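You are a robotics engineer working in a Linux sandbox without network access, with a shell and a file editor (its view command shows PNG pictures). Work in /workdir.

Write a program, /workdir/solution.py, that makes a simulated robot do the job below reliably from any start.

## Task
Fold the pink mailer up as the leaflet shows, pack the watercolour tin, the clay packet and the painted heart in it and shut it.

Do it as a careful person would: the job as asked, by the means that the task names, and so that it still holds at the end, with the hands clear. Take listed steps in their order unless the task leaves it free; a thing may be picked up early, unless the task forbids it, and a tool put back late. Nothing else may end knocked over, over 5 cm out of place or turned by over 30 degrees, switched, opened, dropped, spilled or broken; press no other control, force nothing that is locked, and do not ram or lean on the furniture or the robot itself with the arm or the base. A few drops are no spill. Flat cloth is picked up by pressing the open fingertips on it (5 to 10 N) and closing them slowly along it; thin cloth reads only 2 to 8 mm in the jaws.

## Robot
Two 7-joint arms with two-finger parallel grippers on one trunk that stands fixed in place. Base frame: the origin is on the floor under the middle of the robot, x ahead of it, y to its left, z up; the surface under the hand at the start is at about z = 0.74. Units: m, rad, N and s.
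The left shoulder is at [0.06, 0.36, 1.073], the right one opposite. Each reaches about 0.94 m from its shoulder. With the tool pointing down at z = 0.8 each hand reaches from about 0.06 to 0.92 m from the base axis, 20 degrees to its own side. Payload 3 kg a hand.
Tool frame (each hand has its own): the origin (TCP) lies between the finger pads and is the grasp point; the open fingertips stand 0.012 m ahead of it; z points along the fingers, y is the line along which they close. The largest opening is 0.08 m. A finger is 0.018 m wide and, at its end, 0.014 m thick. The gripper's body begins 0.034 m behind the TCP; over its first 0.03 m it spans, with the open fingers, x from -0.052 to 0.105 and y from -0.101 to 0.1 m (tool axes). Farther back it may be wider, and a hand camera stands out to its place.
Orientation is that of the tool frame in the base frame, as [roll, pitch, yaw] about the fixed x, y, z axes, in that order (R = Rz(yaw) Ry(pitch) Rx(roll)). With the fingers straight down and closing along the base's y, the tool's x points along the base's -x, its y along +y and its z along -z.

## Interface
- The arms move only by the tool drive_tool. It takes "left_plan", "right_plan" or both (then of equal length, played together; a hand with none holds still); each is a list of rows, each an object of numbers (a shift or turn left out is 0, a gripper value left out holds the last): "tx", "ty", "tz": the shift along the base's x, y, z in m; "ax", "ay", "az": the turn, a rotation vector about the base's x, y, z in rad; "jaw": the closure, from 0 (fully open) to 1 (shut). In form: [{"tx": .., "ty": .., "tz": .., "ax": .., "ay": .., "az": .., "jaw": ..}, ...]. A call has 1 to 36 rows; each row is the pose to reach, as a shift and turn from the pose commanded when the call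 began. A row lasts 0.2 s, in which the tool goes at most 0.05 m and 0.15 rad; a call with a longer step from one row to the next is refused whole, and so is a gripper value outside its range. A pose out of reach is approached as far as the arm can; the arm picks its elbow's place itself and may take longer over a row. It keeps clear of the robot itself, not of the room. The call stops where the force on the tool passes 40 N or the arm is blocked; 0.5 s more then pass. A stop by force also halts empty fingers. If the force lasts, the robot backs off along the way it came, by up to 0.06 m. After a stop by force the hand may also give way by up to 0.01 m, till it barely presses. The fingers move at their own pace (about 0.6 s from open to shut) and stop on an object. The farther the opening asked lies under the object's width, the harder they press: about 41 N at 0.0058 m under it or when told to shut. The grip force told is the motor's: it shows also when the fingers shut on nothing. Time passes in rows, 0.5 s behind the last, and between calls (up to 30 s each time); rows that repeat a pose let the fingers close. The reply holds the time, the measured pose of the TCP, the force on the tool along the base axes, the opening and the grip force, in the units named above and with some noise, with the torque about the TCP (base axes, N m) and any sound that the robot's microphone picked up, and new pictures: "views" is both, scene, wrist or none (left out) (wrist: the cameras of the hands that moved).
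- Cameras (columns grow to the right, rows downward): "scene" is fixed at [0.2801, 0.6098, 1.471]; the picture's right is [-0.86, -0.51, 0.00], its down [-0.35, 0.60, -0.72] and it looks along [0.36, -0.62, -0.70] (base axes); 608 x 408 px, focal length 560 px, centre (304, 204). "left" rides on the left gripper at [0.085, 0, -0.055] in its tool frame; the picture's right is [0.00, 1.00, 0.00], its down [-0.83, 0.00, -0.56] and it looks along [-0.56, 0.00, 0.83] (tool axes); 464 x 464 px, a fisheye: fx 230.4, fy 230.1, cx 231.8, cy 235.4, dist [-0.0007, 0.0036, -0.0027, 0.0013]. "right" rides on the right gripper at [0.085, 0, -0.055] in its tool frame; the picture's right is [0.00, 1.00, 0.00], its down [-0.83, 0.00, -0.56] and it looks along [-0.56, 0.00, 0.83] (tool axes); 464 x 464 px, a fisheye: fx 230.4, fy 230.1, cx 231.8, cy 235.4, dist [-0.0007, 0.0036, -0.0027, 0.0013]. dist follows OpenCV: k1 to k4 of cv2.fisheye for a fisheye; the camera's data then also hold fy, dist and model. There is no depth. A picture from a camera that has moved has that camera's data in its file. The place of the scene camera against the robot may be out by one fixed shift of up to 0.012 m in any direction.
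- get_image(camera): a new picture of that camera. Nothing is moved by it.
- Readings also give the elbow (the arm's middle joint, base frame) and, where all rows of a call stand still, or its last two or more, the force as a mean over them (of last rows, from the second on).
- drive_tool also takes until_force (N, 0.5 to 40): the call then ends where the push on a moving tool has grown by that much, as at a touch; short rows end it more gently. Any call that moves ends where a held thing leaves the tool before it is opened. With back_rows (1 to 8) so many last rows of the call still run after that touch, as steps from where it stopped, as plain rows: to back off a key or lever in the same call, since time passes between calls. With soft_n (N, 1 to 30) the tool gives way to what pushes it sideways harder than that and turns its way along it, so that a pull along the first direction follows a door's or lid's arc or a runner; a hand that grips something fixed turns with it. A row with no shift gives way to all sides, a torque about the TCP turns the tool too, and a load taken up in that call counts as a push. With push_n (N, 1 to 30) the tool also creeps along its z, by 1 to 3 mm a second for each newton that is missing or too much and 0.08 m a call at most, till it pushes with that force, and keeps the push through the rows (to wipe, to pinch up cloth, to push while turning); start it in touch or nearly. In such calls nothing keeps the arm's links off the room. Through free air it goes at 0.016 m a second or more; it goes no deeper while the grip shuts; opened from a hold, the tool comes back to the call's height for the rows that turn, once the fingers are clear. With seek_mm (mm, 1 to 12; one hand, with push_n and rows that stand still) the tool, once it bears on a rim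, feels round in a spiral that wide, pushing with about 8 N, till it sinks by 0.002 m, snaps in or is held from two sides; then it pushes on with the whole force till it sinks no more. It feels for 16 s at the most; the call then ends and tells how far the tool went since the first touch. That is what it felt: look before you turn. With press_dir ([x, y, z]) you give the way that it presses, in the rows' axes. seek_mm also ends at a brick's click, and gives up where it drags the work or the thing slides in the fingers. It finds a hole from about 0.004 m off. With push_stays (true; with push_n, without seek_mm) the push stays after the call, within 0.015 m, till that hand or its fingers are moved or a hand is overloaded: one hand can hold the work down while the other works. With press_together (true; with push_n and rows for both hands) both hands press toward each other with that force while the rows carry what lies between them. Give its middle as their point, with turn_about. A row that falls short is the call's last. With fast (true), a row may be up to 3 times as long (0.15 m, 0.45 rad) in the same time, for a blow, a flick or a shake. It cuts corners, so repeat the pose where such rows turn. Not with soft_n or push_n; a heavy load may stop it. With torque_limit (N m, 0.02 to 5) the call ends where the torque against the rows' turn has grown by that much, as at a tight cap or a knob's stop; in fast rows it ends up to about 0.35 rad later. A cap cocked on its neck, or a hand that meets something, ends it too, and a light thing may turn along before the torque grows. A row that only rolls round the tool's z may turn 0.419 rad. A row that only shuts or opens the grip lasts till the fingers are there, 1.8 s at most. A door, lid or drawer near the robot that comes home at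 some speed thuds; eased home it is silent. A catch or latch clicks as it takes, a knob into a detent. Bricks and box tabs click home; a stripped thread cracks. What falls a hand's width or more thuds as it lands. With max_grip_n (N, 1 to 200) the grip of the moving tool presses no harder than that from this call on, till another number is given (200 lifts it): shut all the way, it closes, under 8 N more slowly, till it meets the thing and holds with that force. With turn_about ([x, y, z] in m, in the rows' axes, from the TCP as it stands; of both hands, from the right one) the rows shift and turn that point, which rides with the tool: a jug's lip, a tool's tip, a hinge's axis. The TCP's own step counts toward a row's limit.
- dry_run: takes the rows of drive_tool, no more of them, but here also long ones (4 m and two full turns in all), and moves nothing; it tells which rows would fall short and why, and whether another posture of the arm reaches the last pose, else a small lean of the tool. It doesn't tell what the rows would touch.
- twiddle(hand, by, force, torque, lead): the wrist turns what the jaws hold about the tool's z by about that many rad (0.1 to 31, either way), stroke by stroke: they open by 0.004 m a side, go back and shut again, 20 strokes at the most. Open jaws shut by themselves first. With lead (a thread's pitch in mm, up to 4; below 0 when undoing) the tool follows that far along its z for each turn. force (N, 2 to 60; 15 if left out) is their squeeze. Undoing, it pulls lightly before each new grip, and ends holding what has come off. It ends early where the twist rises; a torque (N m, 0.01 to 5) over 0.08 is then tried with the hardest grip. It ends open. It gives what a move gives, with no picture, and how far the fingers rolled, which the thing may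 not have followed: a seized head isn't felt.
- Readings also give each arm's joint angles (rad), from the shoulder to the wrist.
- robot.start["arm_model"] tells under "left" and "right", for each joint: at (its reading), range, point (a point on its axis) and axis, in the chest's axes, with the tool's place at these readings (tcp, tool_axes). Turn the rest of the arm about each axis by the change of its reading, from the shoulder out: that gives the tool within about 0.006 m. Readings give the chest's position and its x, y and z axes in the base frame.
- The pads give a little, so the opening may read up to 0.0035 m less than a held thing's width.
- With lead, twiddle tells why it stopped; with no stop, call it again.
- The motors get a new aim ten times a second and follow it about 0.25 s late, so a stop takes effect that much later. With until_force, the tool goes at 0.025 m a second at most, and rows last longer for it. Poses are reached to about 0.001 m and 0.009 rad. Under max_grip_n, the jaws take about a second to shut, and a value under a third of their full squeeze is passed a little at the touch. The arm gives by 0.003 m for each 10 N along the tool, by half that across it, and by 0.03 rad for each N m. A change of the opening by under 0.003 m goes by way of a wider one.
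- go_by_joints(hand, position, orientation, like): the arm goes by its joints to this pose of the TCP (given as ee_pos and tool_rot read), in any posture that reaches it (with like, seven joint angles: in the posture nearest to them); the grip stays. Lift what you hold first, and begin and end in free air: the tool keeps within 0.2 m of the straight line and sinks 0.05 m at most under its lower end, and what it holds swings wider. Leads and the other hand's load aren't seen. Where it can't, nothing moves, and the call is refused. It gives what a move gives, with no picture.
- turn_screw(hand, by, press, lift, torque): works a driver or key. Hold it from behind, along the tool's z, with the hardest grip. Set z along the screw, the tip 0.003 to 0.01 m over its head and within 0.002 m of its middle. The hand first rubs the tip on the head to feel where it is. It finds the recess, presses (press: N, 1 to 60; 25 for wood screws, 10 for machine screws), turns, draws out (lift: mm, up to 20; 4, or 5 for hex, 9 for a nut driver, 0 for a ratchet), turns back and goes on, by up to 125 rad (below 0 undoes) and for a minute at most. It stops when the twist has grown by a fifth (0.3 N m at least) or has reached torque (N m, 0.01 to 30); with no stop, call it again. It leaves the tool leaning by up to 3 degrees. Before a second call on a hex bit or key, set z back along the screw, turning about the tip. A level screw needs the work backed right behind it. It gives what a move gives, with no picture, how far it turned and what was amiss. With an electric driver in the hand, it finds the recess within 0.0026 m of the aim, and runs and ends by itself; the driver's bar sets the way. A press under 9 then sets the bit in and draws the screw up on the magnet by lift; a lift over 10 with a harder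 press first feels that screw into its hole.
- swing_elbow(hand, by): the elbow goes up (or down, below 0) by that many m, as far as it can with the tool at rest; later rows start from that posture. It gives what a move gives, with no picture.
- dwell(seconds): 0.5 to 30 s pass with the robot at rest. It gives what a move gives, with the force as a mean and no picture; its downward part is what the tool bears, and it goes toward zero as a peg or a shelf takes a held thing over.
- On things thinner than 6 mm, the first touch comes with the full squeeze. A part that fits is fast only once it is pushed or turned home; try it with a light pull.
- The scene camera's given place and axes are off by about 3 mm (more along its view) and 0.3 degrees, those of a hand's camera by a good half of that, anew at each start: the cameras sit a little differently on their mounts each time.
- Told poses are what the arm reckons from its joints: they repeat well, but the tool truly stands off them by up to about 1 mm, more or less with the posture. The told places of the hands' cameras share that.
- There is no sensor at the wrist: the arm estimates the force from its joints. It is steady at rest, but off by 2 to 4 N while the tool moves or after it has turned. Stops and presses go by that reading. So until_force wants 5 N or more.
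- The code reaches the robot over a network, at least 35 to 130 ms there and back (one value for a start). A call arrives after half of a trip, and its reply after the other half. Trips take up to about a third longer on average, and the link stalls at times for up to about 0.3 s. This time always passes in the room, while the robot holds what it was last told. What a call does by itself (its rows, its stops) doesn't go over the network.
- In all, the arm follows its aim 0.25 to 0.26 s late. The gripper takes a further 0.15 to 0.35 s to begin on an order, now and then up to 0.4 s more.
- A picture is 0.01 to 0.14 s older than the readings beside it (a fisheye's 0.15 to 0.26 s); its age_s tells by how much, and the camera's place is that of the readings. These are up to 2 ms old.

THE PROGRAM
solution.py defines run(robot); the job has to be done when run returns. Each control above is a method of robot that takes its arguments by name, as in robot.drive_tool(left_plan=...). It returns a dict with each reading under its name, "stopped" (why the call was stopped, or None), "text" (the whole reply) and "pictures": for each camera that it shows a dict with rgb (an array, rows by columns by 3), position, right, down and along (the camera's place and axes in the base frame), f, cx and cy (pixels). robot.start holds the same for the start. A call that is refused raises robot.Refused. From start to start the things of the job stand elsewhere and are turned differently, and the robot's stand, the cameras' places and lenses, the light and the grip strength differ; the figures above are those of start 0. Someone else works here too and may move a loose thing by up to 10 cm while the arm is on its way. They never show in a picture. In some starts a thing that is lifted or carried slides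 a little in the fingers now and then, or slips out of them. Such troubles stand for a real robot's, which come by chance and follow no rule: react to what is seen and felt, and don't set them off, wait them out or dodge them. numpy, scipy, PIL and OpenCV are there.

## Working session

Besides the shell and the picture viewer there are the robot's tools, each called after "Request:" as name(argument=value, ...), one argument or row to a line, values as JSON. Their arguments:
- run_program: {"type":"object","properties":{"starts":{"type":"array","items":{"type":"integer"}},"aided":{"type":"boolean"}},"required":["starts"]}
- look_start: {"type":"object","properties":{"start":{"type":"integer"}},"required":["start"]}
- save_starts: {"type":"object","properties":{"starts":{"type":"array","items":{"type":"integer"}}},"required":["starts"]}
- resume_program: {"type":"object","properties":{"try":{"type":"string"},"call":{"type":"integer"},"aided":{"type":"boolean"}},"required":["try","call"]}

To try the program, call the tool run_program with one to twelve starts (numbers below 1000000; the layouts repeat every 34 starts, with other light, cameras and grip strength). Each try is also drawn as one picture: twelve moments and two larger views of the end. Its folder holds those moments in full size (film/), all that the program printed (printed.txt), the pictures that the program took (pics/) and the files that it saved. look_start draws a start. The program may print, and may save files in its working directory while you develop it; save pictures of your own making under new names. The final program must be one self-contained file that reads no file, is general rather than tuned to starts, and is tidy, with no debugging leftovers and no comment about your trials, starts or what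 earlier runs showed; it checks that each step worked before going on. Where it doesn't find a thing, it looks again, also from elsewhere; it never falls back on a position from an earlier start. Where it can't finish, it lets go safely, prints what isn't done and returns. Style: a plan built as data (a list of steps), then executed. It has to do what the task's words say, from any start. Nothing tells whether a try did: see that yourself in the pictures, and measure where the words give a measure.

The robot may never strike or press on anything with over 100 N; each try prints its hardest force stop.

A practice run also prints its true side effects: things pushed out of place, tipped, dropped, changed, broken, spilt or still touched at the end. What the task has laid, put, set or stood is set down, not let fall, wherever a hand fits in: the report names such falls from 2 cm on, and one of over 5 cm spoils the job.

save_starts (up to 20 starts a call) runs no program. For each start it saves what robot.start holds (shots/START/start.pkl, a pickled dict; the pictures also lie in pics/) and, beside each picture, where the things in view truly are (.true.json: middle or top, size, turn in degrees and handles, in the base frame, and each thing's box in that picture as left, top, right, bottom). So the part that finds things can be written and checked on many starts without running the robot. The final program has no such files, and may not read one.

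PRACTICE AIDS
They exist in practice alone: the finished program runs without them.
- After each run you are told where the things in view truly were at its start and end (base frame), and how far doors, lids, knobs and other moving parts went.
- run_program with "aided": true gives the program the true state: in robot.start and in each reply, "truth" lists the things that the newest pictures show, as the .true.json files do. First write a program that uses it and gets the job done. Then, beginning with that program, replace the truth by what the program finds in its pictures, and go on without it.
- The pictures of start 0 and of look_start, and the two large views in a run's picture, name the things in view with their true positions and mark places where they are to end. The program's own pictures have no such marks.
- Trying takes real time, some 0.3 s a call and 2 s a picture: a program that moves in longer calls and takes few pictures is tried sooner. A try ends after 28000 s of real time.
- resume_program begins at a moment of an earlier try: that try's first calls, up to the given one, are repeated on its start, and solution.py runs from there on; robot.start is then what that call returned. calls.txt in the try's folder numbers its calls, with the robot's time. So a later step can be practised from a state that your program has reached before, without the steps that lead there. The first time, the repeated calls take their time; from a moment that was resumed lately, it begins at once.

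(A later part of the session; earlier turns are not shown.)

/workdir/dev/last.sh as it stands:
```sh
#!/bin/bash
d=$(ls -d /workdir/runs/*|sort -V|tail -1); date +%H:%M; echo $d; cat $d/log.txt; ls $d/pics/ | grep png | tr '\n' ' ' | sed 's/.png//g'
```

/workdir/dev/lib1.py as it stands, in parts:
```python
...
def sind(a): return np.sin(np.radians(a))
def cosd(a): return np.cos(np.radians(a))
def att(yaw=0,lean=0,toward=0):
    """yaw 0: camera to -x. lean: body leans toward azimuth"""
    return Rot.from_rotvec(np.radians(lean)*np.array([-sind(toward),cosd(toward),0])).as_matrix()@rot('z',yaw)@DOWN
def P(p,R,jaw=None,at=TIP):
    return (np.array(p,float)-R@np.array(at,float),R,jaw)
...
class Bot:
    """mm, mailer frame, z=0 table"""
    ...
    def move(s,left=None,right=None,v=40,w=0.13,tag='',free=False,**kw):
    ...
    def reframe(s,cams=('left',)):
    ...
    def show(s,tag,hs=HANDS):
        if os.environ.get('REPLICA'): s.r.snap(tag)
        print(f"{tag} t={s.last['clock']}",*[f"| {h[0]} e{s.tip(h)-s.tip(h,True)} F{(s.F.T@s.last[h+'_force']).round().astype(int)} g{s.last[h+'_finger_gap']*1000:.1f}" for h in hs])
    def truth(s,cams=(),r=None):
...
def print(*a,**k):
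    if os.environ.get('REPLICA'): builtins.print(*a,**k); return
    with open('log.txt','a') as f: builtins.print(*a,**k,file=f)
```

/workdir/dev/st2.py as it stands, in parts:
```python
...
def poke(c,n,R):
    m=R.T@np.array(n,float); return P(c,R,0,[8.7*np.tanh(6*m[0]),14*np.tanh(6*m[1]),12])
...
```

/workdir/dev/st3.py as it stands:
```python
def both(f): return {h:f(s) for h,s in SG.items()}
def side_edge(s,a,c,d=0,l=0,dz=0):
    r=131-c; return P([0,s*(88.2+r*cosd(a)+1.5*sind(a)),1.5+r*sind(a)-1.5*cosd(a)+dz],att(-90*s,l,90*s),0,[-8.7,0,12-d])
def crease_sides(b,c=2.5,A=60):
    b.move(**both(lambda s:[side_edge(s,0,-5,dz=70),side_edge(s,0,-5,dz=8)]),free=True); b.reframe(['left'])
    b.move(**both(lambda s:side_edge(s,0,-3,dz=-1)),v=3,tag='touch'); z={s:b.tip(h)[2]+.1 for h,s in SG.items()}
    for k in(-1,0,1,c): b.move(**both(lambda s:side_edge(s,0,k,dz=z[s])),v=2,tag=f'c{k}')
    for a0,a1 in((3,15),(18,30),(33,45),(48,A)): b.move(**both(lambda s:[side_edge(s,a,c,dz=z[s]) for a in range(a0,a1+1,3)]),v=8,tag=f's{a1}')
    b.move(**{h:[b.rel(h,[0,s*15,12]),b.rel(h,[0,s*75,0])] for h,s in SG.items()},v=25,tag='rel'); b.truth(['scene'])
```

View /workdir/pics/z.png

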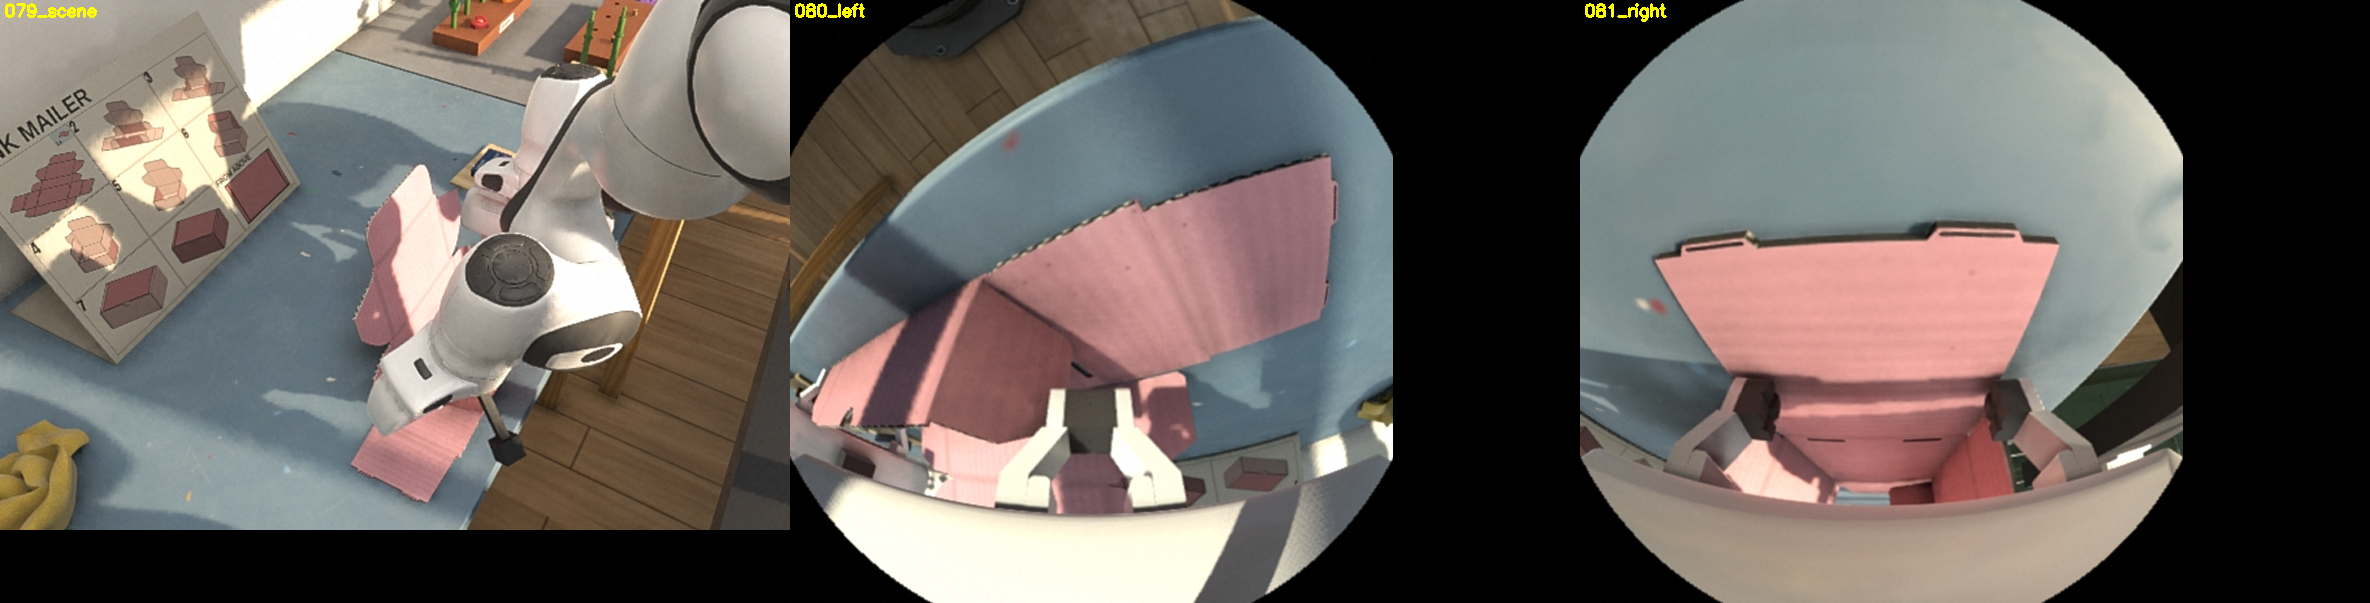

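```bash
cd /workdir; cat dev/replica.py; cat dev/cam.py; cat dev/qq.py
```

```text
"""Own rough model (from measurements) of blank + floating hands, with the robot's call interface."""
import numpy as np, mujoco, cv2, pickle, itertools
from scipy.spatial.transform import Rotation as Rot
from scipy.spatial import ConvexHull
from scipy.optimize import least_squares
def sym(h): return h+[(x,-y) for x,y in h[::-1]]
PAN=[('base',None,None,None,sym([(-54,88),(54,88)]),0),
 ('front wall','base',(-54,0),(0,1,0),sym([(-116.5,85),(-54,85)]),170),
 ('back wall','base',(54,0),(0,-1,0),sym([(54,85),(117,85)]),170),
 ('lid','back wall',(117,0),(0,-1,0),sym([(117,77),(222,77)]),154),
 ('tuck flap','lid',(222,0),(0,-1,0),sym([(222,71),(264,71),(275,66),(280,55)]),142)]
for s,n in((1,'left'),(-1,'right')):
    m=lambda L:[(x,s*y) for x,y in L]; ax=(s,0,0)
    ear=[(56.5,85),(56.5,131),(60,134.5),(99,134.5),(113,110),(115,85)]
    PAN+=[(n+' front ear','front wall',(-86,85*s),ax,m([(-x,y) for x,y in ear]),58),(n+' back ear','back wall',(86,85*s),ax,m(ear),58),
     (n+' lid wing','lid',(168,77*s),ax,m([(119.5,77),(130,100),(150,118),(166,130),(198,130),(216,77)]),97),
     (n+' outer wall','base',(0,88.2*s),ax,m([(-54,88.2),(54,88.2),(54,151.2),(-54,151.2)]),108),
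     (n+' wall top',n+' outer wall',(0,151.2*s),ax,m([(-51,151.2),(51,151.2),(51,158.1),(-51,158.1)]),102),
     (n+' inner wall',n+' wall top',(0,158.1*s),ax,m([(-51,158.1),(51,158.1),(48.5,219),(-48.5,219)]),102)]
def box(x,y,z): return list(itertools.product(x,y,z))
def cyl(r,z): return [(r*np.cos(a),r*np.sin(a),k) for a in np.arange(12)*np.pi/6 for k in z]
HAND={'body':box((-16,16),(-100,100),(-34,))+box((-22,22),(-102,102),(-70,))+box((-23,23),(-92,92),(-112,))+cyl(32,(-95,-105)),
 'bbox':box((-52,-29),(-17,17),(-44,-80)),'cam':[(x,y,z) for x,z in((75,-62),(94,-47),(110,-69),(91,-84)) for y in(-14,14)],
 'rod':box((28,),(-5,5),(-88,-99))+box((85,),(-5,5),(-66,-77)),'l7':cyl(45,(-103,-160)),'l6':cyl(50,(-160,-285))}
FING={'f':box((-8.75,8.75),(9,14),(12.2,))+box((-9,9),(9,15),(-7,))+box((-10.4,10.4),(20,26),(-22,))+box((-10.5,10.5),(0,26),(-41,)),'pad':box((-8.5,8.5),(0,9.5),(-6,11.4))}
def vs(v): return ' '.join(f'{x/1000:.5f}' for x in np.ravel(v))
class Refused(Exception): pass
ARM=pickle.load(open('/workdir/shots/0/start.pkl','rb'))['arm_model']
for a in ARM.values():
    for k in ('point','axis','at','range','tool_axes'): a[k]=np.array(a[k],float)
def fk(h,q):
    a=ARM[h];R=np.eye(3);t=np.array([0,0,1.073]);pts=[];ax=[]
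    for i in range(7):
        p=a['point'][i];pts.append(R@p+t);ax.append(R@a['axis'][i]);Q=cv2.Rodrigues(a['axis'][i]*(q[i]-a['at'][i]))[0];t=t+R@(p-Q@p);R=R@Q
    return R@a['tcp']+t,R@a['tool_axes'].T,np.array(pts),np.array(ax)
def ik(h,p,R,q):
    lo,hi=ARM[h]['range'].T;q=q.copy()
    for it in range(25):
        pp,RR,pts,ax=fk(h,q);e=np.r_[p-pp,.3*cv2.Rodrigues(R@RR.T)[0].ravel()]
        if np.linalg.norm(e)<3e-4 and it>1: break
        J=np.r_[np.cross(ax,pp-pts).T,.3*ax.T];Ji=J.T@np.linalg.inv(J@J.T+2e-4*np.eye(6))
        n=.1*(np.maximum(lo+.3-q,0)-np.maximum(q-hi+.3,0))
        q=np.clip(q+np.clip(Ji@e+(n-Ji@J@n)*(it<6),-.2,.2),lo,hi)
    return q,np.linalg.norm(e)
def balls(h,q):
    p,R,P,A=fk(h,q);z=R[:,2];w=P[5];f=(P[3]-w)/np.linalg.norm(P[3]-w);g=A[4]*np.sign(A[4]@f)
    caps=[(p-.135*z,p-.245*z,.05),(w-.005*A[5],w+.075*A[5],.058),(w+.085*A[5],w+.07*A[5]+.15*g,.04),(w+.17*g,w+.36*g,.062),(P[3]-.05*A[3],P[3]+.05*A[3],.07)]
    return np.array([[*(a+(b-a)*t),r] for a,b,r in caps for t in np.linspace(0,1,6)])
def hull_pts(V):
    V=np.array(V,float)/1000;H=ConvexHull(V);return np.unique(np.round(np.concatenate([V[H.simplices[:,i]]*t+V[H.simplices[:,i-1]]*(1-t) for i in range(3) for t in np.linspace(0,1,9)]),3),axis=0),np.unique(H.equations.round(4),axis=0)
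HP={n:hull_pts(v) for n,v in HAND.items()};ALLP=np.concatenate([v[0] for v in HP.values()])
def clearance(q,cmd):
    B={h:balls(h,q[h]) for h in q};L,Rr=B['left'],B['right'];W={h:ALLP@cmd[h][1].T+cmd[h][0] for h in q}
    arm=(np.linalg.norm(L[:,None,:3]-Rr[None,:,:3],axis=2)-L[:,3,None]-Rr[None,:,3]).min();hand=1
    for h,o in(('left','right'),('right','left')):
        arm=min(arm,(np.linalg.norm(W[h][::5,None]-B[o][None,:18,:3],axis=2)-B[o][:18,3]).min()-.03)
        X=(W[h]-cmd[o][0])@cmd[o][1];hand=min(hand,*[(X@e[:,:3].T+e[:,3]).max(1).min() for _,e in HP.values()])
    return arm*1000,hand*1000,min(min(W[h][:,2].min(),(B[h][:,2]-B[h][:,3]).min()) for h in q)*1000-740
class Sim:
    Refused=Refused
    def __init__(s,frame=(563,75,0),mu=0.45,My=0.8,kin=False):
        s.My=My;s.kin=kin;A=[];s.verts={}
        def geom(n,v,**k):
            A.append(f'<mesh name="{n}" vertex="{vs(v)}"/>');s.verts[n]=np.array(v,float)/1000
            return f'<geom name="{n}" type="mesh" mesh="{n}" '+' '.join(f'{a}="{b}"' for a,b in k.items())+'/>'
        def body(P,pp):
            n,_,piv,ax,poly,L=P;piv=np.array(piv or(0,0),float)
            g=geom(n,[(x-piv[0],y-piv[1],z) for x,y in poly for z in(-1.45,1.45)],density=165)
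            head=f'<body name="{n}" pos="{vs([*(piv-pp),0])}"><joint name="{n}" axis="{ax[0]} {ax[1]} {ax[2]}" damping="{L*2e-5}" armature="2e-5" range="-30 131"/>' if ax else f'<body name="base" pos="{vs([frame[0],frame[1],741.5])}" euler="0 0 {frame[2]}"><freejoint/>'
            return head+g+''.join(body(c,piv) for c in PAN if c[1]==n)+'</body>'
        W=body(PAN[0],0);s.cmd={'left':(np.array([.58,frame[1]/1000+.05,1.02]),np.diag([-1.,1,-1])),'right':(np.array([.52,frame[1]/1000-.4,1.03]),np.diag([-1.,1,-1]))};act='';eq=''
        for h in s.cmd:
            k=h[0].upper()
            W+=f'<body name="{h}" gravcomp="1" pos="{vs(s.cmd[h][0]*1000)}" quat="0 0 1 0"><joint type="free" name="{h}"/><inertial pos="0 0 0" mass="1" diaginertia=".01 .01 .01"/>'+''.join(geom(k+'.'+n,v) for n,v in HAND.items())
            for sg in(1,-1):
                W+=f'<body name="{h}{sg}" gravcomp="1"><inertial pos="0 0 0" mass=".05" diaginertia="1e-5 1e-5 1e-5"/><joint name="{h}{sg}" type="slide" axis="0 {sg} 0" damping="100" armature="1"/>'+''.join(geom(f'{k}.{n}{"+" if sg>0 else "-"}',np.array(v)*[1,sg,1],friction=1.0 if n=='pad' else mu) for n,v in FING.items())+'</body>'
            W+='</body>';eq+=f'<joint joint1="{h}1" joint2="{h}-1" solref="0.003 1"/>';act+=f'<exclude body1="{h}1" body2="{h}-1"/>'
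        s.m=m=mujoco.MjModel.from_xml_string(f'<mujoco><option timestep="0.001" integrator="implicitfast" cone="elliptic" impratio="300"/><default><geom friction="{mu}" solref="0.003 1" solimp="0.97 0.995 0.0005"/></default><asset>{"".join(A)}</asset><worldbody><geom name="table" type="plane" size="2 2 1" pos="0 0 .74"/>{W}</worldbody><equality>{eq}</equality><contact>{act}</contact></mujoco>')
        s.d=mujoco.MjData(m);s.names=[p[0] for p in PAN[1:]];s.qi=np.array([m.joint(n).qposadr[0] for n in s.names]);s.vi=np.array([m.joint(n).dofadr[0] for n in s.names])
        s.L=np.array([p[5] for p in PAN[1:]])/1000;s.mx=np.full(16,np.radians(12));s.jaw={h:0. for h in s.cmd};s.gap={h:.08 for h in s.cmd};s.grip={h:35. for h in s.cmd};s.lock=np.zeros(16,bool)
        for h in s.cmd:
            for sg in(1,-1): s.d.joint(f'{h}{sg}').qpos[0]=.04
        s.q={h:np.array(ARM[h]['at']) for h in s.cmd};s.frames=[];s.con={}
        mujoco.mj_forward(m,s.d);s.start=s.reply()
    def pose(s,**A):
        for k,a in A.items():
            i=s.names.index(k.replace('_',' '));s.d.qpos[s.qi[i]]=np.radians(a);s.mx[i]=np.radians(a/.62+12)
        mujoco.mj_forward(s.m,s.d);s.start=s.reply()
    def save(s,f): pickle.dump((s.d.qpos.copy(),s.d.time,s.mx,s.jaw,s.gap,s.lock,s.cmd,s.q),open(f,'wb'))
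    def load(s,f):
        s.d.qpos[:],s.d.time,s.mx,s.jaw,s.gap,s.lock,s.cmd,s.q=pickle.load(open(f,'rb'));mujoco.mj_forward(s.m,s.d);s.start=s.reply()
    def run(s,to,T):
        if s.kin:
            for h in to: s.d.joint(h).qpos[:]=np.r_[to[h][0],Rot.from_matrix(to[h][1]).as_quat(scalar_first=True)]
            s.cmd=dict(to);s.d.time+=T;mujoco.mj_kinematics(s.m,s.d);return
        m,d=s.m,s.d;n=int(T*500);a=dict(s.cmd);rv={h:cv2.Rodrigues(to[h][1]@a[h][1].T)[0].ravel() for h in a}
        H=[(h,m.body(h).id,m.joint(h).dofadr[0],m.joint(h+'1').qposadr[0],m.joint(h+'1').dofadr[0]) for h in a]
        for i in range(1,n+1):
            for h,b,v,jq,jv in H:
                p=a[h][0]+(to[h][0]-a[h][0])*i/n;R=cv2.Rodrigues(rv[h]*i/n)[0]@a[h][1];Rb=d.xmat[b].reshape(3,3)
                d.qfrc_applied[v:v+3]=2500*(p-d.xpos[b])-90*(d.qvel[v:v+3]-(to[h][0]-a[h][0])/T)
                d.qfrc_applied[v+3:v+6]=35*cv2.Rodrigues(Rb.T@R)[0].ravel()-1*(d.qvel[v+3:v+6]-Rb.T@rv[h]/T)
                s.gap[h]+=np.clip(.08*(1-s.jaw[h])-(.004 if s.jaw[h]==1 else 0)-s.gap[h],-2.7e-4,2.7e-4)
                d.qfrc_applied[jv:jv+2]=np.clip(7000*(s.gap[h]-2*d.qpos[jq]),-s.grip[h],40)+max(0,-d.qpos[jq])*1e5
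            th=d.qpos[s.qi];s.mx=np.maximum(s.mx,th);r=.62*(s.mx-np.radians(12))
            d.qfrc_applied[s.vi]=-s.My*s.L*np.clip((th-r)/(s.mx-r),-1,1)
            for k in(7,13):
                if not s.lock[k] and abs(th[k]-1.571)<.1 and abs(th[k:k+3].sum()-4.712)<.05: s.lock[k:k+3]=True;s.con['CLICK']=0
            d.qfrc_applied[s.vi[s.lock]]=-1.*(th[s.lock]-np.pi/2)
            mujoco.mj_step(m,d,2)
            if i%20==0:
                f=np.zeros(6);c={}
                for j in range(d.ncon):
                    g=sorted(m.geom(x).name for x in d.contact[j].geom)
                    if '.' in g[0]+g[1]: mujoco.mj_contactForce(m,d,j,f);k='>'.join(g);c[k]=c.get(k,0)+f[0]
                for k in c: s.con[k]=max(s.con.get(k,0),c[k])
        s.cmd=dict(to)
    def drive_tool(s,left_plan=None,right_plan=None,max_grip_n=None,**k):
        a=dict(s.cmd);pl={h:p for h,p in(('left',left_plan),('right',right_plan)) if p};N=len(next(iter(pl.values())))
        for i in range(N):
            to=dict(a)
            for h,p in pl.items():
                r=p[i];to[h]=(a[h][0]+[r.get(x,0) for x in('tx','ty','tz')],Rot.from_rotvec([r.get(x,0) for x in('ax','ay','az')]).as_matrix()@a[h][1]);s.jaw[h]=r.get('jaw',s.jaw[h])
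                if max_grip_n: s.grip[h]=min(35,max_grip_n)
                assert np.linalg.norm(to[h][0]-s.cmd[h][0])<.0501
                s.q[h],e=ik(h,*to[h],s.q[h]);lo,hi=ARM[h]['range'].T;mg=np.minimum(s.q[h]-lo,hi-s.q[h]);mg[3]=min(mg[3],s.q[h][3]-.65)
                if e>.001: s.con['IK '+h]=max(s.con.get('IK '+h,0),e*1000)
                if mg.min()<.08: k=f'lim{mg.argmin()+1} '+h;s.con[k]=min(s.con.get(k,99),mg.min()*100)
            for k,x,lim in zip(('ARM','HAND','LOW'),clearance(s.q,to),(25,10,6)):
                if x<lim: s.con[k]=min(s.con.get(k,99),x)
            s.run(to,.2)
        s.run(s.cmd,.5);return s.reply()
    def dwell(s,seconds): s.run(s.cmd,min(seconds,1));return s.reply()
    def get_image(s,camera): return s.reply()
    def reply(s):
        d=s.d;r={'stopped':None,'clock':round(d.time,1),'pictures':{},'text':'C '+', '.join(f'{k} {v:.0f}' for k,v in s.con.items()) if s.con else 'clock'};s.con={}
        for h in s.cmd:
            b=d.body(h);r[h+'_ee_pos']=b.xpos.copy();r[h+'_tool_rot']=Rot.from_matrix(b.xmat.reshape(3,3)).as_euler('xyz');r[h+'_force']=2500*(b.xpos-s.cmd[h][0]);r[h+'_finger_gap']=2*d.joint(h+'1').qpos[0];r[h+'_joint angles']=s.q[h]
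        R=d.body('base').xmat.reshape(3,3)
        r['truth']=[{'name':'pink mailer','centre':np.round(d.body('base').xpos,4).tolist(),'yaw':round(np.degrees(np.arctan2(R[1,0],R[0,0]))-90,1),'tilt':round(np.degrees(np.arccos(min(1,R[2,2]))))}]+[{'name':'pink mailer '+n,'now':np.degrees(d.qpos[i]),'pivot':d.joint(n).xanchor.tolist(),'axis':d.joint(n).xaxis.tolist()} for n,i in zip(s.names,s.qi)]
        return r
    def snap(s,tag,az=140,el=25):
        s.frames.append((tag,s.d.xpos.copy(),s.d.xmat.copy()))
    def film(s,az=140,el=25,cols=5,S=330,sc=850,sel=None,c=(0,0,.08)):
        ims=[];az,el=np.radians([az,el]);w=np.array([np.cos(az)*np.cos(el),np.sin(az)*np.cos(el),np.sin(el)]);u=np.array([-np.sin(az),np.cos(az),0]);v=np.cross(u,w);C=np.array([u,v,w])
        o=s.frames[0][1][s.m.body('base').id]+c
        for tag,xp,xm in(s.frames if sel is None else s.frames[sel]):
            im=np.full((S,S,3),(170,150,110),np.uint8);Z=np.full((S,S),-1e9);ID=np.zeros((S,S),int)
            for gi,(n,V) in enumerate(s.verts.items()):
                b=s.m.geom(n).bodyid[0];Q=(V@xm[b].reshape(3,3).T+xp[b]-o)@C.T*sc+[S/2,S/2,0];Hh=ConvexHull(Q)
                col=np.array((170,160,250) if '.' not in n else(70,70,70) if n[2:5] in('pad','cam','rod','bbo') else(240,240,240) if n[0]=='L' else(190,240,200))
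                for t,e in zip(Hh.simplices,Hh.equations):
                    if e[2]<.02: continue
                    M=np.zeros((S,S),np.uint8);cv2.fillConvexPoly(M,np.int32(Q[t,:2]*16),1,8,4);y,x=np.nonzero(M);z=np.minimum(-(e[0]*x+e[1]*y+e[3])/e[2],Q[t,2].max());k=z>Z[y,x];y,x=y[k],x[k]
                    Z[y,x]=z[k];im[y,x]=col*(.65+.35*np.clip(e[:3]@[.4,-.6,.69],-.5,1));ID[y,x]=gi+1
            im[1:,1:][(ID[1:,1:]!=ID[:-1,1:])|(ID[1:,1:]!=ID[1:,:-1])]//=2
            cv2.putText(im,tag,(3,14),0,.5,(0,0,0));ims.append(im)
        while len(ims)%cols: ims.append(ims[0]*0)
        cv2.imwrite('/workdir/pics/z.png',np.vstack([np.hstack(ims[i:i+cols]) for i in range(0,len(ims),cols)]))
import numpy as np,cv2,json
def load(f):
    d=json.load(open(f.replace('.png','.json')));d['rgb']=cv2.imread(f)[...,::-1].copy();return d
def project(pic,P):
    q=(np.asarray(P,float)-pic['position'])@np.array([pic['right'],pic['down'],pic['along']]).T
    if pic.get('model')=='fisheye':
        r=np.hypot(q[...,0],q[...,1])+1e-12;t=np.arctan2(r,q[...,2]);k=pic['dist']
        s=t*(1+k[0]*t**2+k[1]*t**4+k[2]*t**6+k[3]*t**8)/r
    else: s=1/q[...,2]
    return np.stack([pic['cx']+pic['f']*q[...,0]*s,pic['cy']+pic.get('fy',pic['f'])*q[...,1]*s],-1)
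def ortho(pic,o,eu,ev,us,vs):
    U,V=np.meshgrid(us,vs);P=np.array(o)+U[...,None]*eu+V[...,None]*ev
    uv=(project(pic,P)-0.5).astype(np.float32)
    return cv2.remap(pic['rgb'],uv[...,0],uv[...,1],cv2.INTER_CUBIC)
def grid(im,us,vs,step=0.02):
    im=im.copy()
    for k in range(-50,50):
        for ax,a in enumerate((us,vs)):
            i=np.argmin(abs(a-k*step))
            if abs(a[i]-k*step)<abs(a[1]-a[0]):
                if ax==0: im[::4,i]=0;cv2.putText(im,str(round(k*step*1000)),(i+1,12),0,0.4,(255,255,0))
                else: im[i,::4]=0;cv2.putText(im,str(round(k*step*1000)),(0,i-2),0,0.4,(255,255,0))
    return im
import sys,json,glob
from replica import *
np.set_printoptions(precision=2,suppress=True,linewidth=200)
d=sorted(glob.glob('/workdir/runs/*'))[-1]
for l in open(d+'/q.txt'):
    t,c,a,b=json.loads(l);q={'left':np.array(a),'right':np.array(b)}
    cl=np.array(clearance(q,{h:fk(h,q[h])[:2] for h in q}))
    if t in sys.argv[1:] or cl[0]<20 or cl[1]<8: print(t,c,q['left'],q['right'],cl.round())
```

```bash
cd /workdir/dev; cat lib1.py st2.py st3.py - > ../solution.py <<'EOF'
def run(robot):
    b=Bot(robot); b.reframe(['scene']); h='left'; f=-1; s=1
    def at(e,r=None,z=None):
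        r=r or np.interp(e,[30,80,138],[40,29,41]); z=z or np.interp(e,[10,55,95,138],[24,42,42,35])
        n=np.array([-f*cosd(e),-s*sind(e),0]); c=np.array([f*(56-r*sind(e)),s*(85+r*cosd(e)),z])-1.5*n
        if e<20: n=np.array([-f*cosd(20),-s*sind(20),0])
        y=np.interp(e,[45,125],[90,25]); return poke(c,n,att(-s*y,np.interp(e,[45,100],[30,16]),s*(180-y)))
    b.move(**{h:[P([f*30,s*175,100],att(-s*80,25,s*95),0),at(-20,80,80),at(-20,80),at(-30,47)]},free=True,tag='at ear')
    b.move(**{h:[at(e) for e in range(-20,61,10)]},v=10,tag='e60',views='wrist')
    for e in range(65,111,5):
        b.move(**{h:at(e)},v=10,tag=f'e{e}',views='both'); b.show('  both'); print({k:round(v,1) for k,v in b.A.items() if k in('FW','LFE','LO','RO','RT','RI')},b.T['pink mailer'] if 'pink mailer' in b.T else '')
        if np.linalg.norm(b.last['left_force'])>11: break
    b.truth(['scene','left','right'])
EOF
```

```text
(no output)
```

Request:
resume_program(
  try="019_start0",
  call=54,
  aided=true,
)

```text
start 0: the program ran to its end; ended at 132 s after 15 calls; force stops 0; side effects: gift box right inner is still touched; gift box left front ear is still touched; picture: runs/022_start0/film.png
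truly, at the start (base frame, m): pink mailer middle [0.563, 0.075, 0.741], turned -90.0 degrees; watercolour tin middle [0.635, -0.308, 0.754], turned -91.0 degrees; pink mailer inside top [0.567, 0.075, 0.743], turned -90.0 degrees; clay packet middle [0.55, -0.301, 0.754], turned -100.0 degrees; painted heart middle [0.465, -0.294, 0.754], turned -85.0 degrees; pink mailer back wall middle [0.649, 0.075, 0.741], turned to -0.0 degrees (shut 90.0, open 0.0); pink mailer left outer wall middle [0.563, 0.195, 0.741], turned to -0.0 degrees (shut 90.0, open 0.0); pink mailer left back ear middle [0.647, 0.184, 0.741], turned to 0.0 degrees (shut 90.0, open 0.0); pink mailer left wall top middle [0.563, 0.23, 0.741], turned to 0.0 degrees (shut 90.0, open 0.0); pink mailer front wall middle [0.478, 0.075, 0.741], turned to 0.0 degrees (shut 90.0, open 0.0); pink mailer left front ear middle [0.479, 0.184, 0.741], turned to -0.0 degrees (shut 90.0, open 0.0); gift board middle [0.55, -0.301, 0.743], turned -95.0 degrees; pink mailer lid middle [0.732, 0.075, 0.741], turned to -0.0 degrees (shut 90.0, open 0.0); pink mailer left lid wing middle [0.733, 0.175, 0.741], turned to 0.0 degrees (shut 90.0, open 0.0); pink mailer left inner wall middle [0.563, 0.264, 0.741], turned to 0.0 degrees (shut 90.0, open 0.0); pink mailer right back ear middle [0.647, -0.034, 0.741], turned to 0.0 degrees (shut 90.0, open 0.0)
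truly, at the end (base frame, m): pink mailer middle [0.497, 0.073, 0.749], turned -91.0 degrees; watercolour tin middle [0.635, -0.308, 0.754], turned -91.0 degrees; pink mailer inside top [0.501, 0.073, 0.75], turned -91.0 degrees; painted heart middle [0.465, -0.294, 0.754], turned -85.0 degrees; pink mailer right inner wall middle [0.494, -0.115, 0.741], turned to 0.5 degrees (shut 90.0, open 0.0); pink mailer left front ear middle [0.469, 0.154, 0.783], turned to 96.4 degrees (shut 90.0, open 0.0); pink mailer right wall top middle [0.495, -0.081, 0.741], turned to 0.8 degrees (shut 90.0, open 0.0); pink mailer left outer wall middle [0.498, 0.193, 0.755], turned to -2.1 degrees (shut 90.0, open 0.0); pink mailer right outer wall middle [0.495, -0.046, 0.742], turned to 2.6 degrees (shut 90.0, open 0.0); pink mailer left wall top middle [0.499, 0.228, 0.756], turned to -0.0 degrees (shut 90.0, open 0.0); pink mailer left back ear middle [0.559, 0.179, 0.785], turned to -1.3 degrees (shut 90.0, open 0.0); pink mailer right front ear middle [0.442, -0.036, 0.771], turned to -0.9 degrees (shut 90.0, open 0.0); pink mailer right back ear middle [0.557, -0.038, 0.771], turned to -1.2 degrees (shut 90.0, open 0.0); pink mailer left inner wall middle [0.499, 0.262, 0.757], turned to 0.0 degrees (shut 90.0, open 0.0); pink mailer front wall middle [0.444, 0.072, 0.78], turned to 92.6 degrees (shut 90.0, open 0.0); pink mailer left lid wing middle [0.576, 0.165, 0.868], turned to 0.2 degrees (shut 90.0, open 0.0)
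truly, parts that move: pink mailer back wall turns from 90 (shut) to 0 (open) degrees: -0 at the start, -0 to 77.7 on the way, 77.3 at the end; pink mailer left outer wall turns from 90 (shut) to 0 (open) degrees: -0 at the start, -2.8 to -0 on the way, -2.1 at the end; pink mailer left back ear turns from 90 (shut) to 0 (open) degrees: 0 at the start, -1.3 to 0 on the way, -1.3 at the end; pink mailer left wall top turns from 90 (shut) to 0 (open) degrees: 0 at the start, 0 to 0 on the way, -0 at the end; pink mailer front wall turns from 90 (shut) to 0 (open) degrees: 0 at the start, 0 to 93.3 on the way, 92.6 at the end; pink mailer left front ear turns from 90 (shut) to 0 (open) degrees: -0 at the start, -0.9 to 96.4 on the way, 96.4 at the end; pink mailer lid turns from 90 (shut) to 0 (open) degrees: -0 at the start, -0 to 1.3 on the way, 1.3 at the end; pink mailer left lid wing turns from 90 (shut) to 0 (open) degrees: 0 at the start, 0 to 0.2 on the way, 0.2 at the end
```

```bash
cd /workdir/dev; ./last.sh
```

```text
22:58
/workdir/runs/022_start0
     T [-70   0   0   0   0] BW=78 FW=83 RBE=-1 LID=1 TK=2
     frame [492.8  74.5] 0.6
at ear t=119.7 | l e[0. 0. 0.] F[-3  0  0] g0.0
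     T  LBE=-1
e60 t=123.3 | l e[-0.3 -0.8  0.5] F[-4  1  0] g0.0
     T [ 0 -1  6 -1  3] FW=80 RO=2 LFE=60
e65 t=124.2 | l e[ 0.2 -1.2  0.2] F[-4  1  0] g0.0
     T [ 0 -1  6 -1  4] FW=83 LFE=65
  both t=124.2 | l e[ 0.2 -1.2  0.2] F[-4  1  0] g0.0 | r e[0. 0. 0.] F[-1 -3 21] g79.4
{'LFE': 65.4, 'RI': 0.8, 'RT': 0.5, 'LO': 0.0, 'RO': 2.4, 'FW': 83.4} {'name': 'pink mailer', 'centre': [0.493, 0.074, 0.748], 'size': [0.176, 0.108, 0.003], 'yaw': -90.0, 'tilt': 4, 'foot_top_z': [0.741, 0.755]}
e70 t=125.1 | l e[-0.2 -0.3  0.4] F[-4  1 -1] g0.0
     T [ 0 -1  6 -1  3] FW=86 LFE=68
  both t=125.1 | l e[-0.2 -0.3  0.4] F[-4  1 -1] g0.0 | r e[0. 0. 0.] F[ 0 -4 22] g79.4
{'RI': 0.7, 'LFE': 68.1, 'RT': 0.2, 'LO': 0.0, 'RO': 2.4, 'FW': 85.9} {'name': 'pink mailer', 'centre': [0.493, 0.074, 0.748], 'size': [0.176, 0.108, 0.003], 'yaw': -90.0, 'tilt': 3, 'foot_top_z': [0.741, 0.754]}
e75 t=126.0 | l e[-1.2 -1.5  0.3] F[-6  1 -1] g0.0
     T [ 1 -1  6 -1  3] FW=93 LO=-2 LFE=70
  both t=126.0 | l e[-1.2 -1.5  0.3] F[-6  1 -1] g0.0 | r e[ 0.2 -0.1  0. ] F[ 1 -4 20] g79.4
{'RI': 0.7, 'LFE': 69.8, 'RT': 0.4, 'LO': -1.8, 'RO': 2.5, 'FW': 93.1} {'name': 'pink mailer', 'centre': [0.494, 0.074, 0.748], 'size': [0.176, 0.108, 0.003], 'yaw': -90.0, 'tilt': 3, 'foot_top_z': [0.741, 0.755]}
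e80 t=126.9 | l e[-0.6 -0.5 -0.1] F[-6  3  0] g0.0
     T [ 2 -1  6 -1  3] LFE=72
  both t=126.9 | l e[-0.6 -0.5 -0.1] F[-6  3  0] g0.0 | r e[ 0.5 -0.2  0. ] F[ 1 -3 20] g79.4
{'RI': 0.7, 'LFE': 71.5, 'RT': 0.3, 'LO': -2.8, 'RO': 2.5, 'FW': 93.3} {'name': 'pink mailer', 'centre': [0.495, 0.074, 0.748], 'size': [0.176, 0.108, 0.003], 'yaw': -90.0, 'tilt': 3, 'foot_top_z': [0.741, 0.755]}
e85 t=127.8 | l e[-0.6 -0.5  0.2] F[-5  2  0] g0.0
     T [ 3 -1  6 -2  3] LFE=78
  both t=127.8 | l e[-0.6 -0.5  0.2] F[-5  2  0] g0.0 | r e[ 0.6 -0.2  0.1] F[ 1 -2 20] g79.4
{'RI': 0.7, 'LFE': 78.4, 'RT': 0.4, 'LO': -2.6, 'RO': 2.5, 'FW': 92.8} {'name': 'pink mailer', 'centre': [0.496, 0.074, 0.748], 'size': [0.176, 0.108, 0.003], 'yaw': -91.0, 'tilt': 3, 'foot_top_z': [0.741, 0.755]}
e90 t=128.7 | l e[-0.4 -0.8  0.1] F[-2  1 -1] g0.0
     T [ 3 -1  6 -2  3] LFE=86
  both t=128.7 | l e[-0.4 -0.8  0.1] F[-2  1 -1] g0.0 | r e[ 0.6 -0.3  0.3] F[ 1 -2 21] g79.4
{'RI': 0.7, 'LFE': 85.7, 'RT': 0.3, 'LO': -2.1, 'RO': 2.5, 'FW': 92.5} {'name': 'pink mailer', 'centre': [0.496, 0.074, 0.748], 'size': [0.176, 0.108, 0.003], 'yaw': -91.0, 'tilt': 3, 'foot_top_z': [0.741, 0.755]}
e95 t=129.6 | l e[-0.2 -1.3 -0.1] F[-2  2 -1] g0.0
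     T [ 3 -1  6 -2  3] LFE=94
  both t=129.6 | l e[-0.2 -1.3 -0.1] F[-2  2 -1] g0.0 | r e[ 0.6 -0.3  0.3] F[ 1 -3 20] g79.4
{'RI': 0.7, 'LFE': 94.5, 'RT': 0.3, 'LO': -2.1, 'RO': 2.4, 'FW': 92.5} {'name': 'pink mailer', 'centre': [0.496, 0.074, 0.748], 'size': [0.176, 0.108, 0.003], 'yaw': -91.0, 'tilt': 3, 'foot_top_z': [0.741, 0.755]}
e100 t=130.5 | l e[0.3 1.3 1.1] F[-4  7  2] g0.0
     T [ 3 -1  6 -2  4] LFE=96
  both t=130.5 | l e[0.3 1.3 1.1] F[-4  7  2] g0.0 | r e[ 0.7 -0.3  0.4] F[ 2 -3 20] g79.4
{'RI': 0.6, 'LFE': 96.2, 'RT': 0.4, 'LO': -2.1, 'RO': 2.5, 'FW': 92.6} {'name': 'pink mailer', 'centre': [0.496, 0.074, 0.748], 'size': [0.176, 0.108, 0.003], 'yaw': -91.0, 'tilt': 4, 'foot_top_z': [0.741, 0.755]}
e105 t=131.4 | l e[0.8 4.3 3.2] F[-6 16  4] g0.0
     T [ 4 -1  8 -2  4] 
  both t=131.4 | l e[0.8 4.3 3.2] F[-6 16  4] g0.0 | r e[ 0.8 -0.8  0.4] F[ 1 -4 20] g79.4
{'RI': 0.5, 'LFE': 96.3, 'RT': 0.8, 'LO': -2.1, 'RO': 2.6, 'FW': 92.6} {'name': 'pink mailer', 'centre': [0.497, 0.074, 0.749], 'size': [0.176, 0.108, 0.003], 'yaw': -91.0, 'tilt': 4, 'foot_top_z': [0.741, 0.756]}
     T [ 4 -2  8 -2  4] 
072_scene 074_left 076_left 076_scene 077_left 077_scene 078_left 078_scene 079_left 079_scene 080_left 080_scene 081_left 081_scene 082_left 082_scene 083_left 083_scene 084_left 084_scene 085_scene 086_left 087_right 
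```

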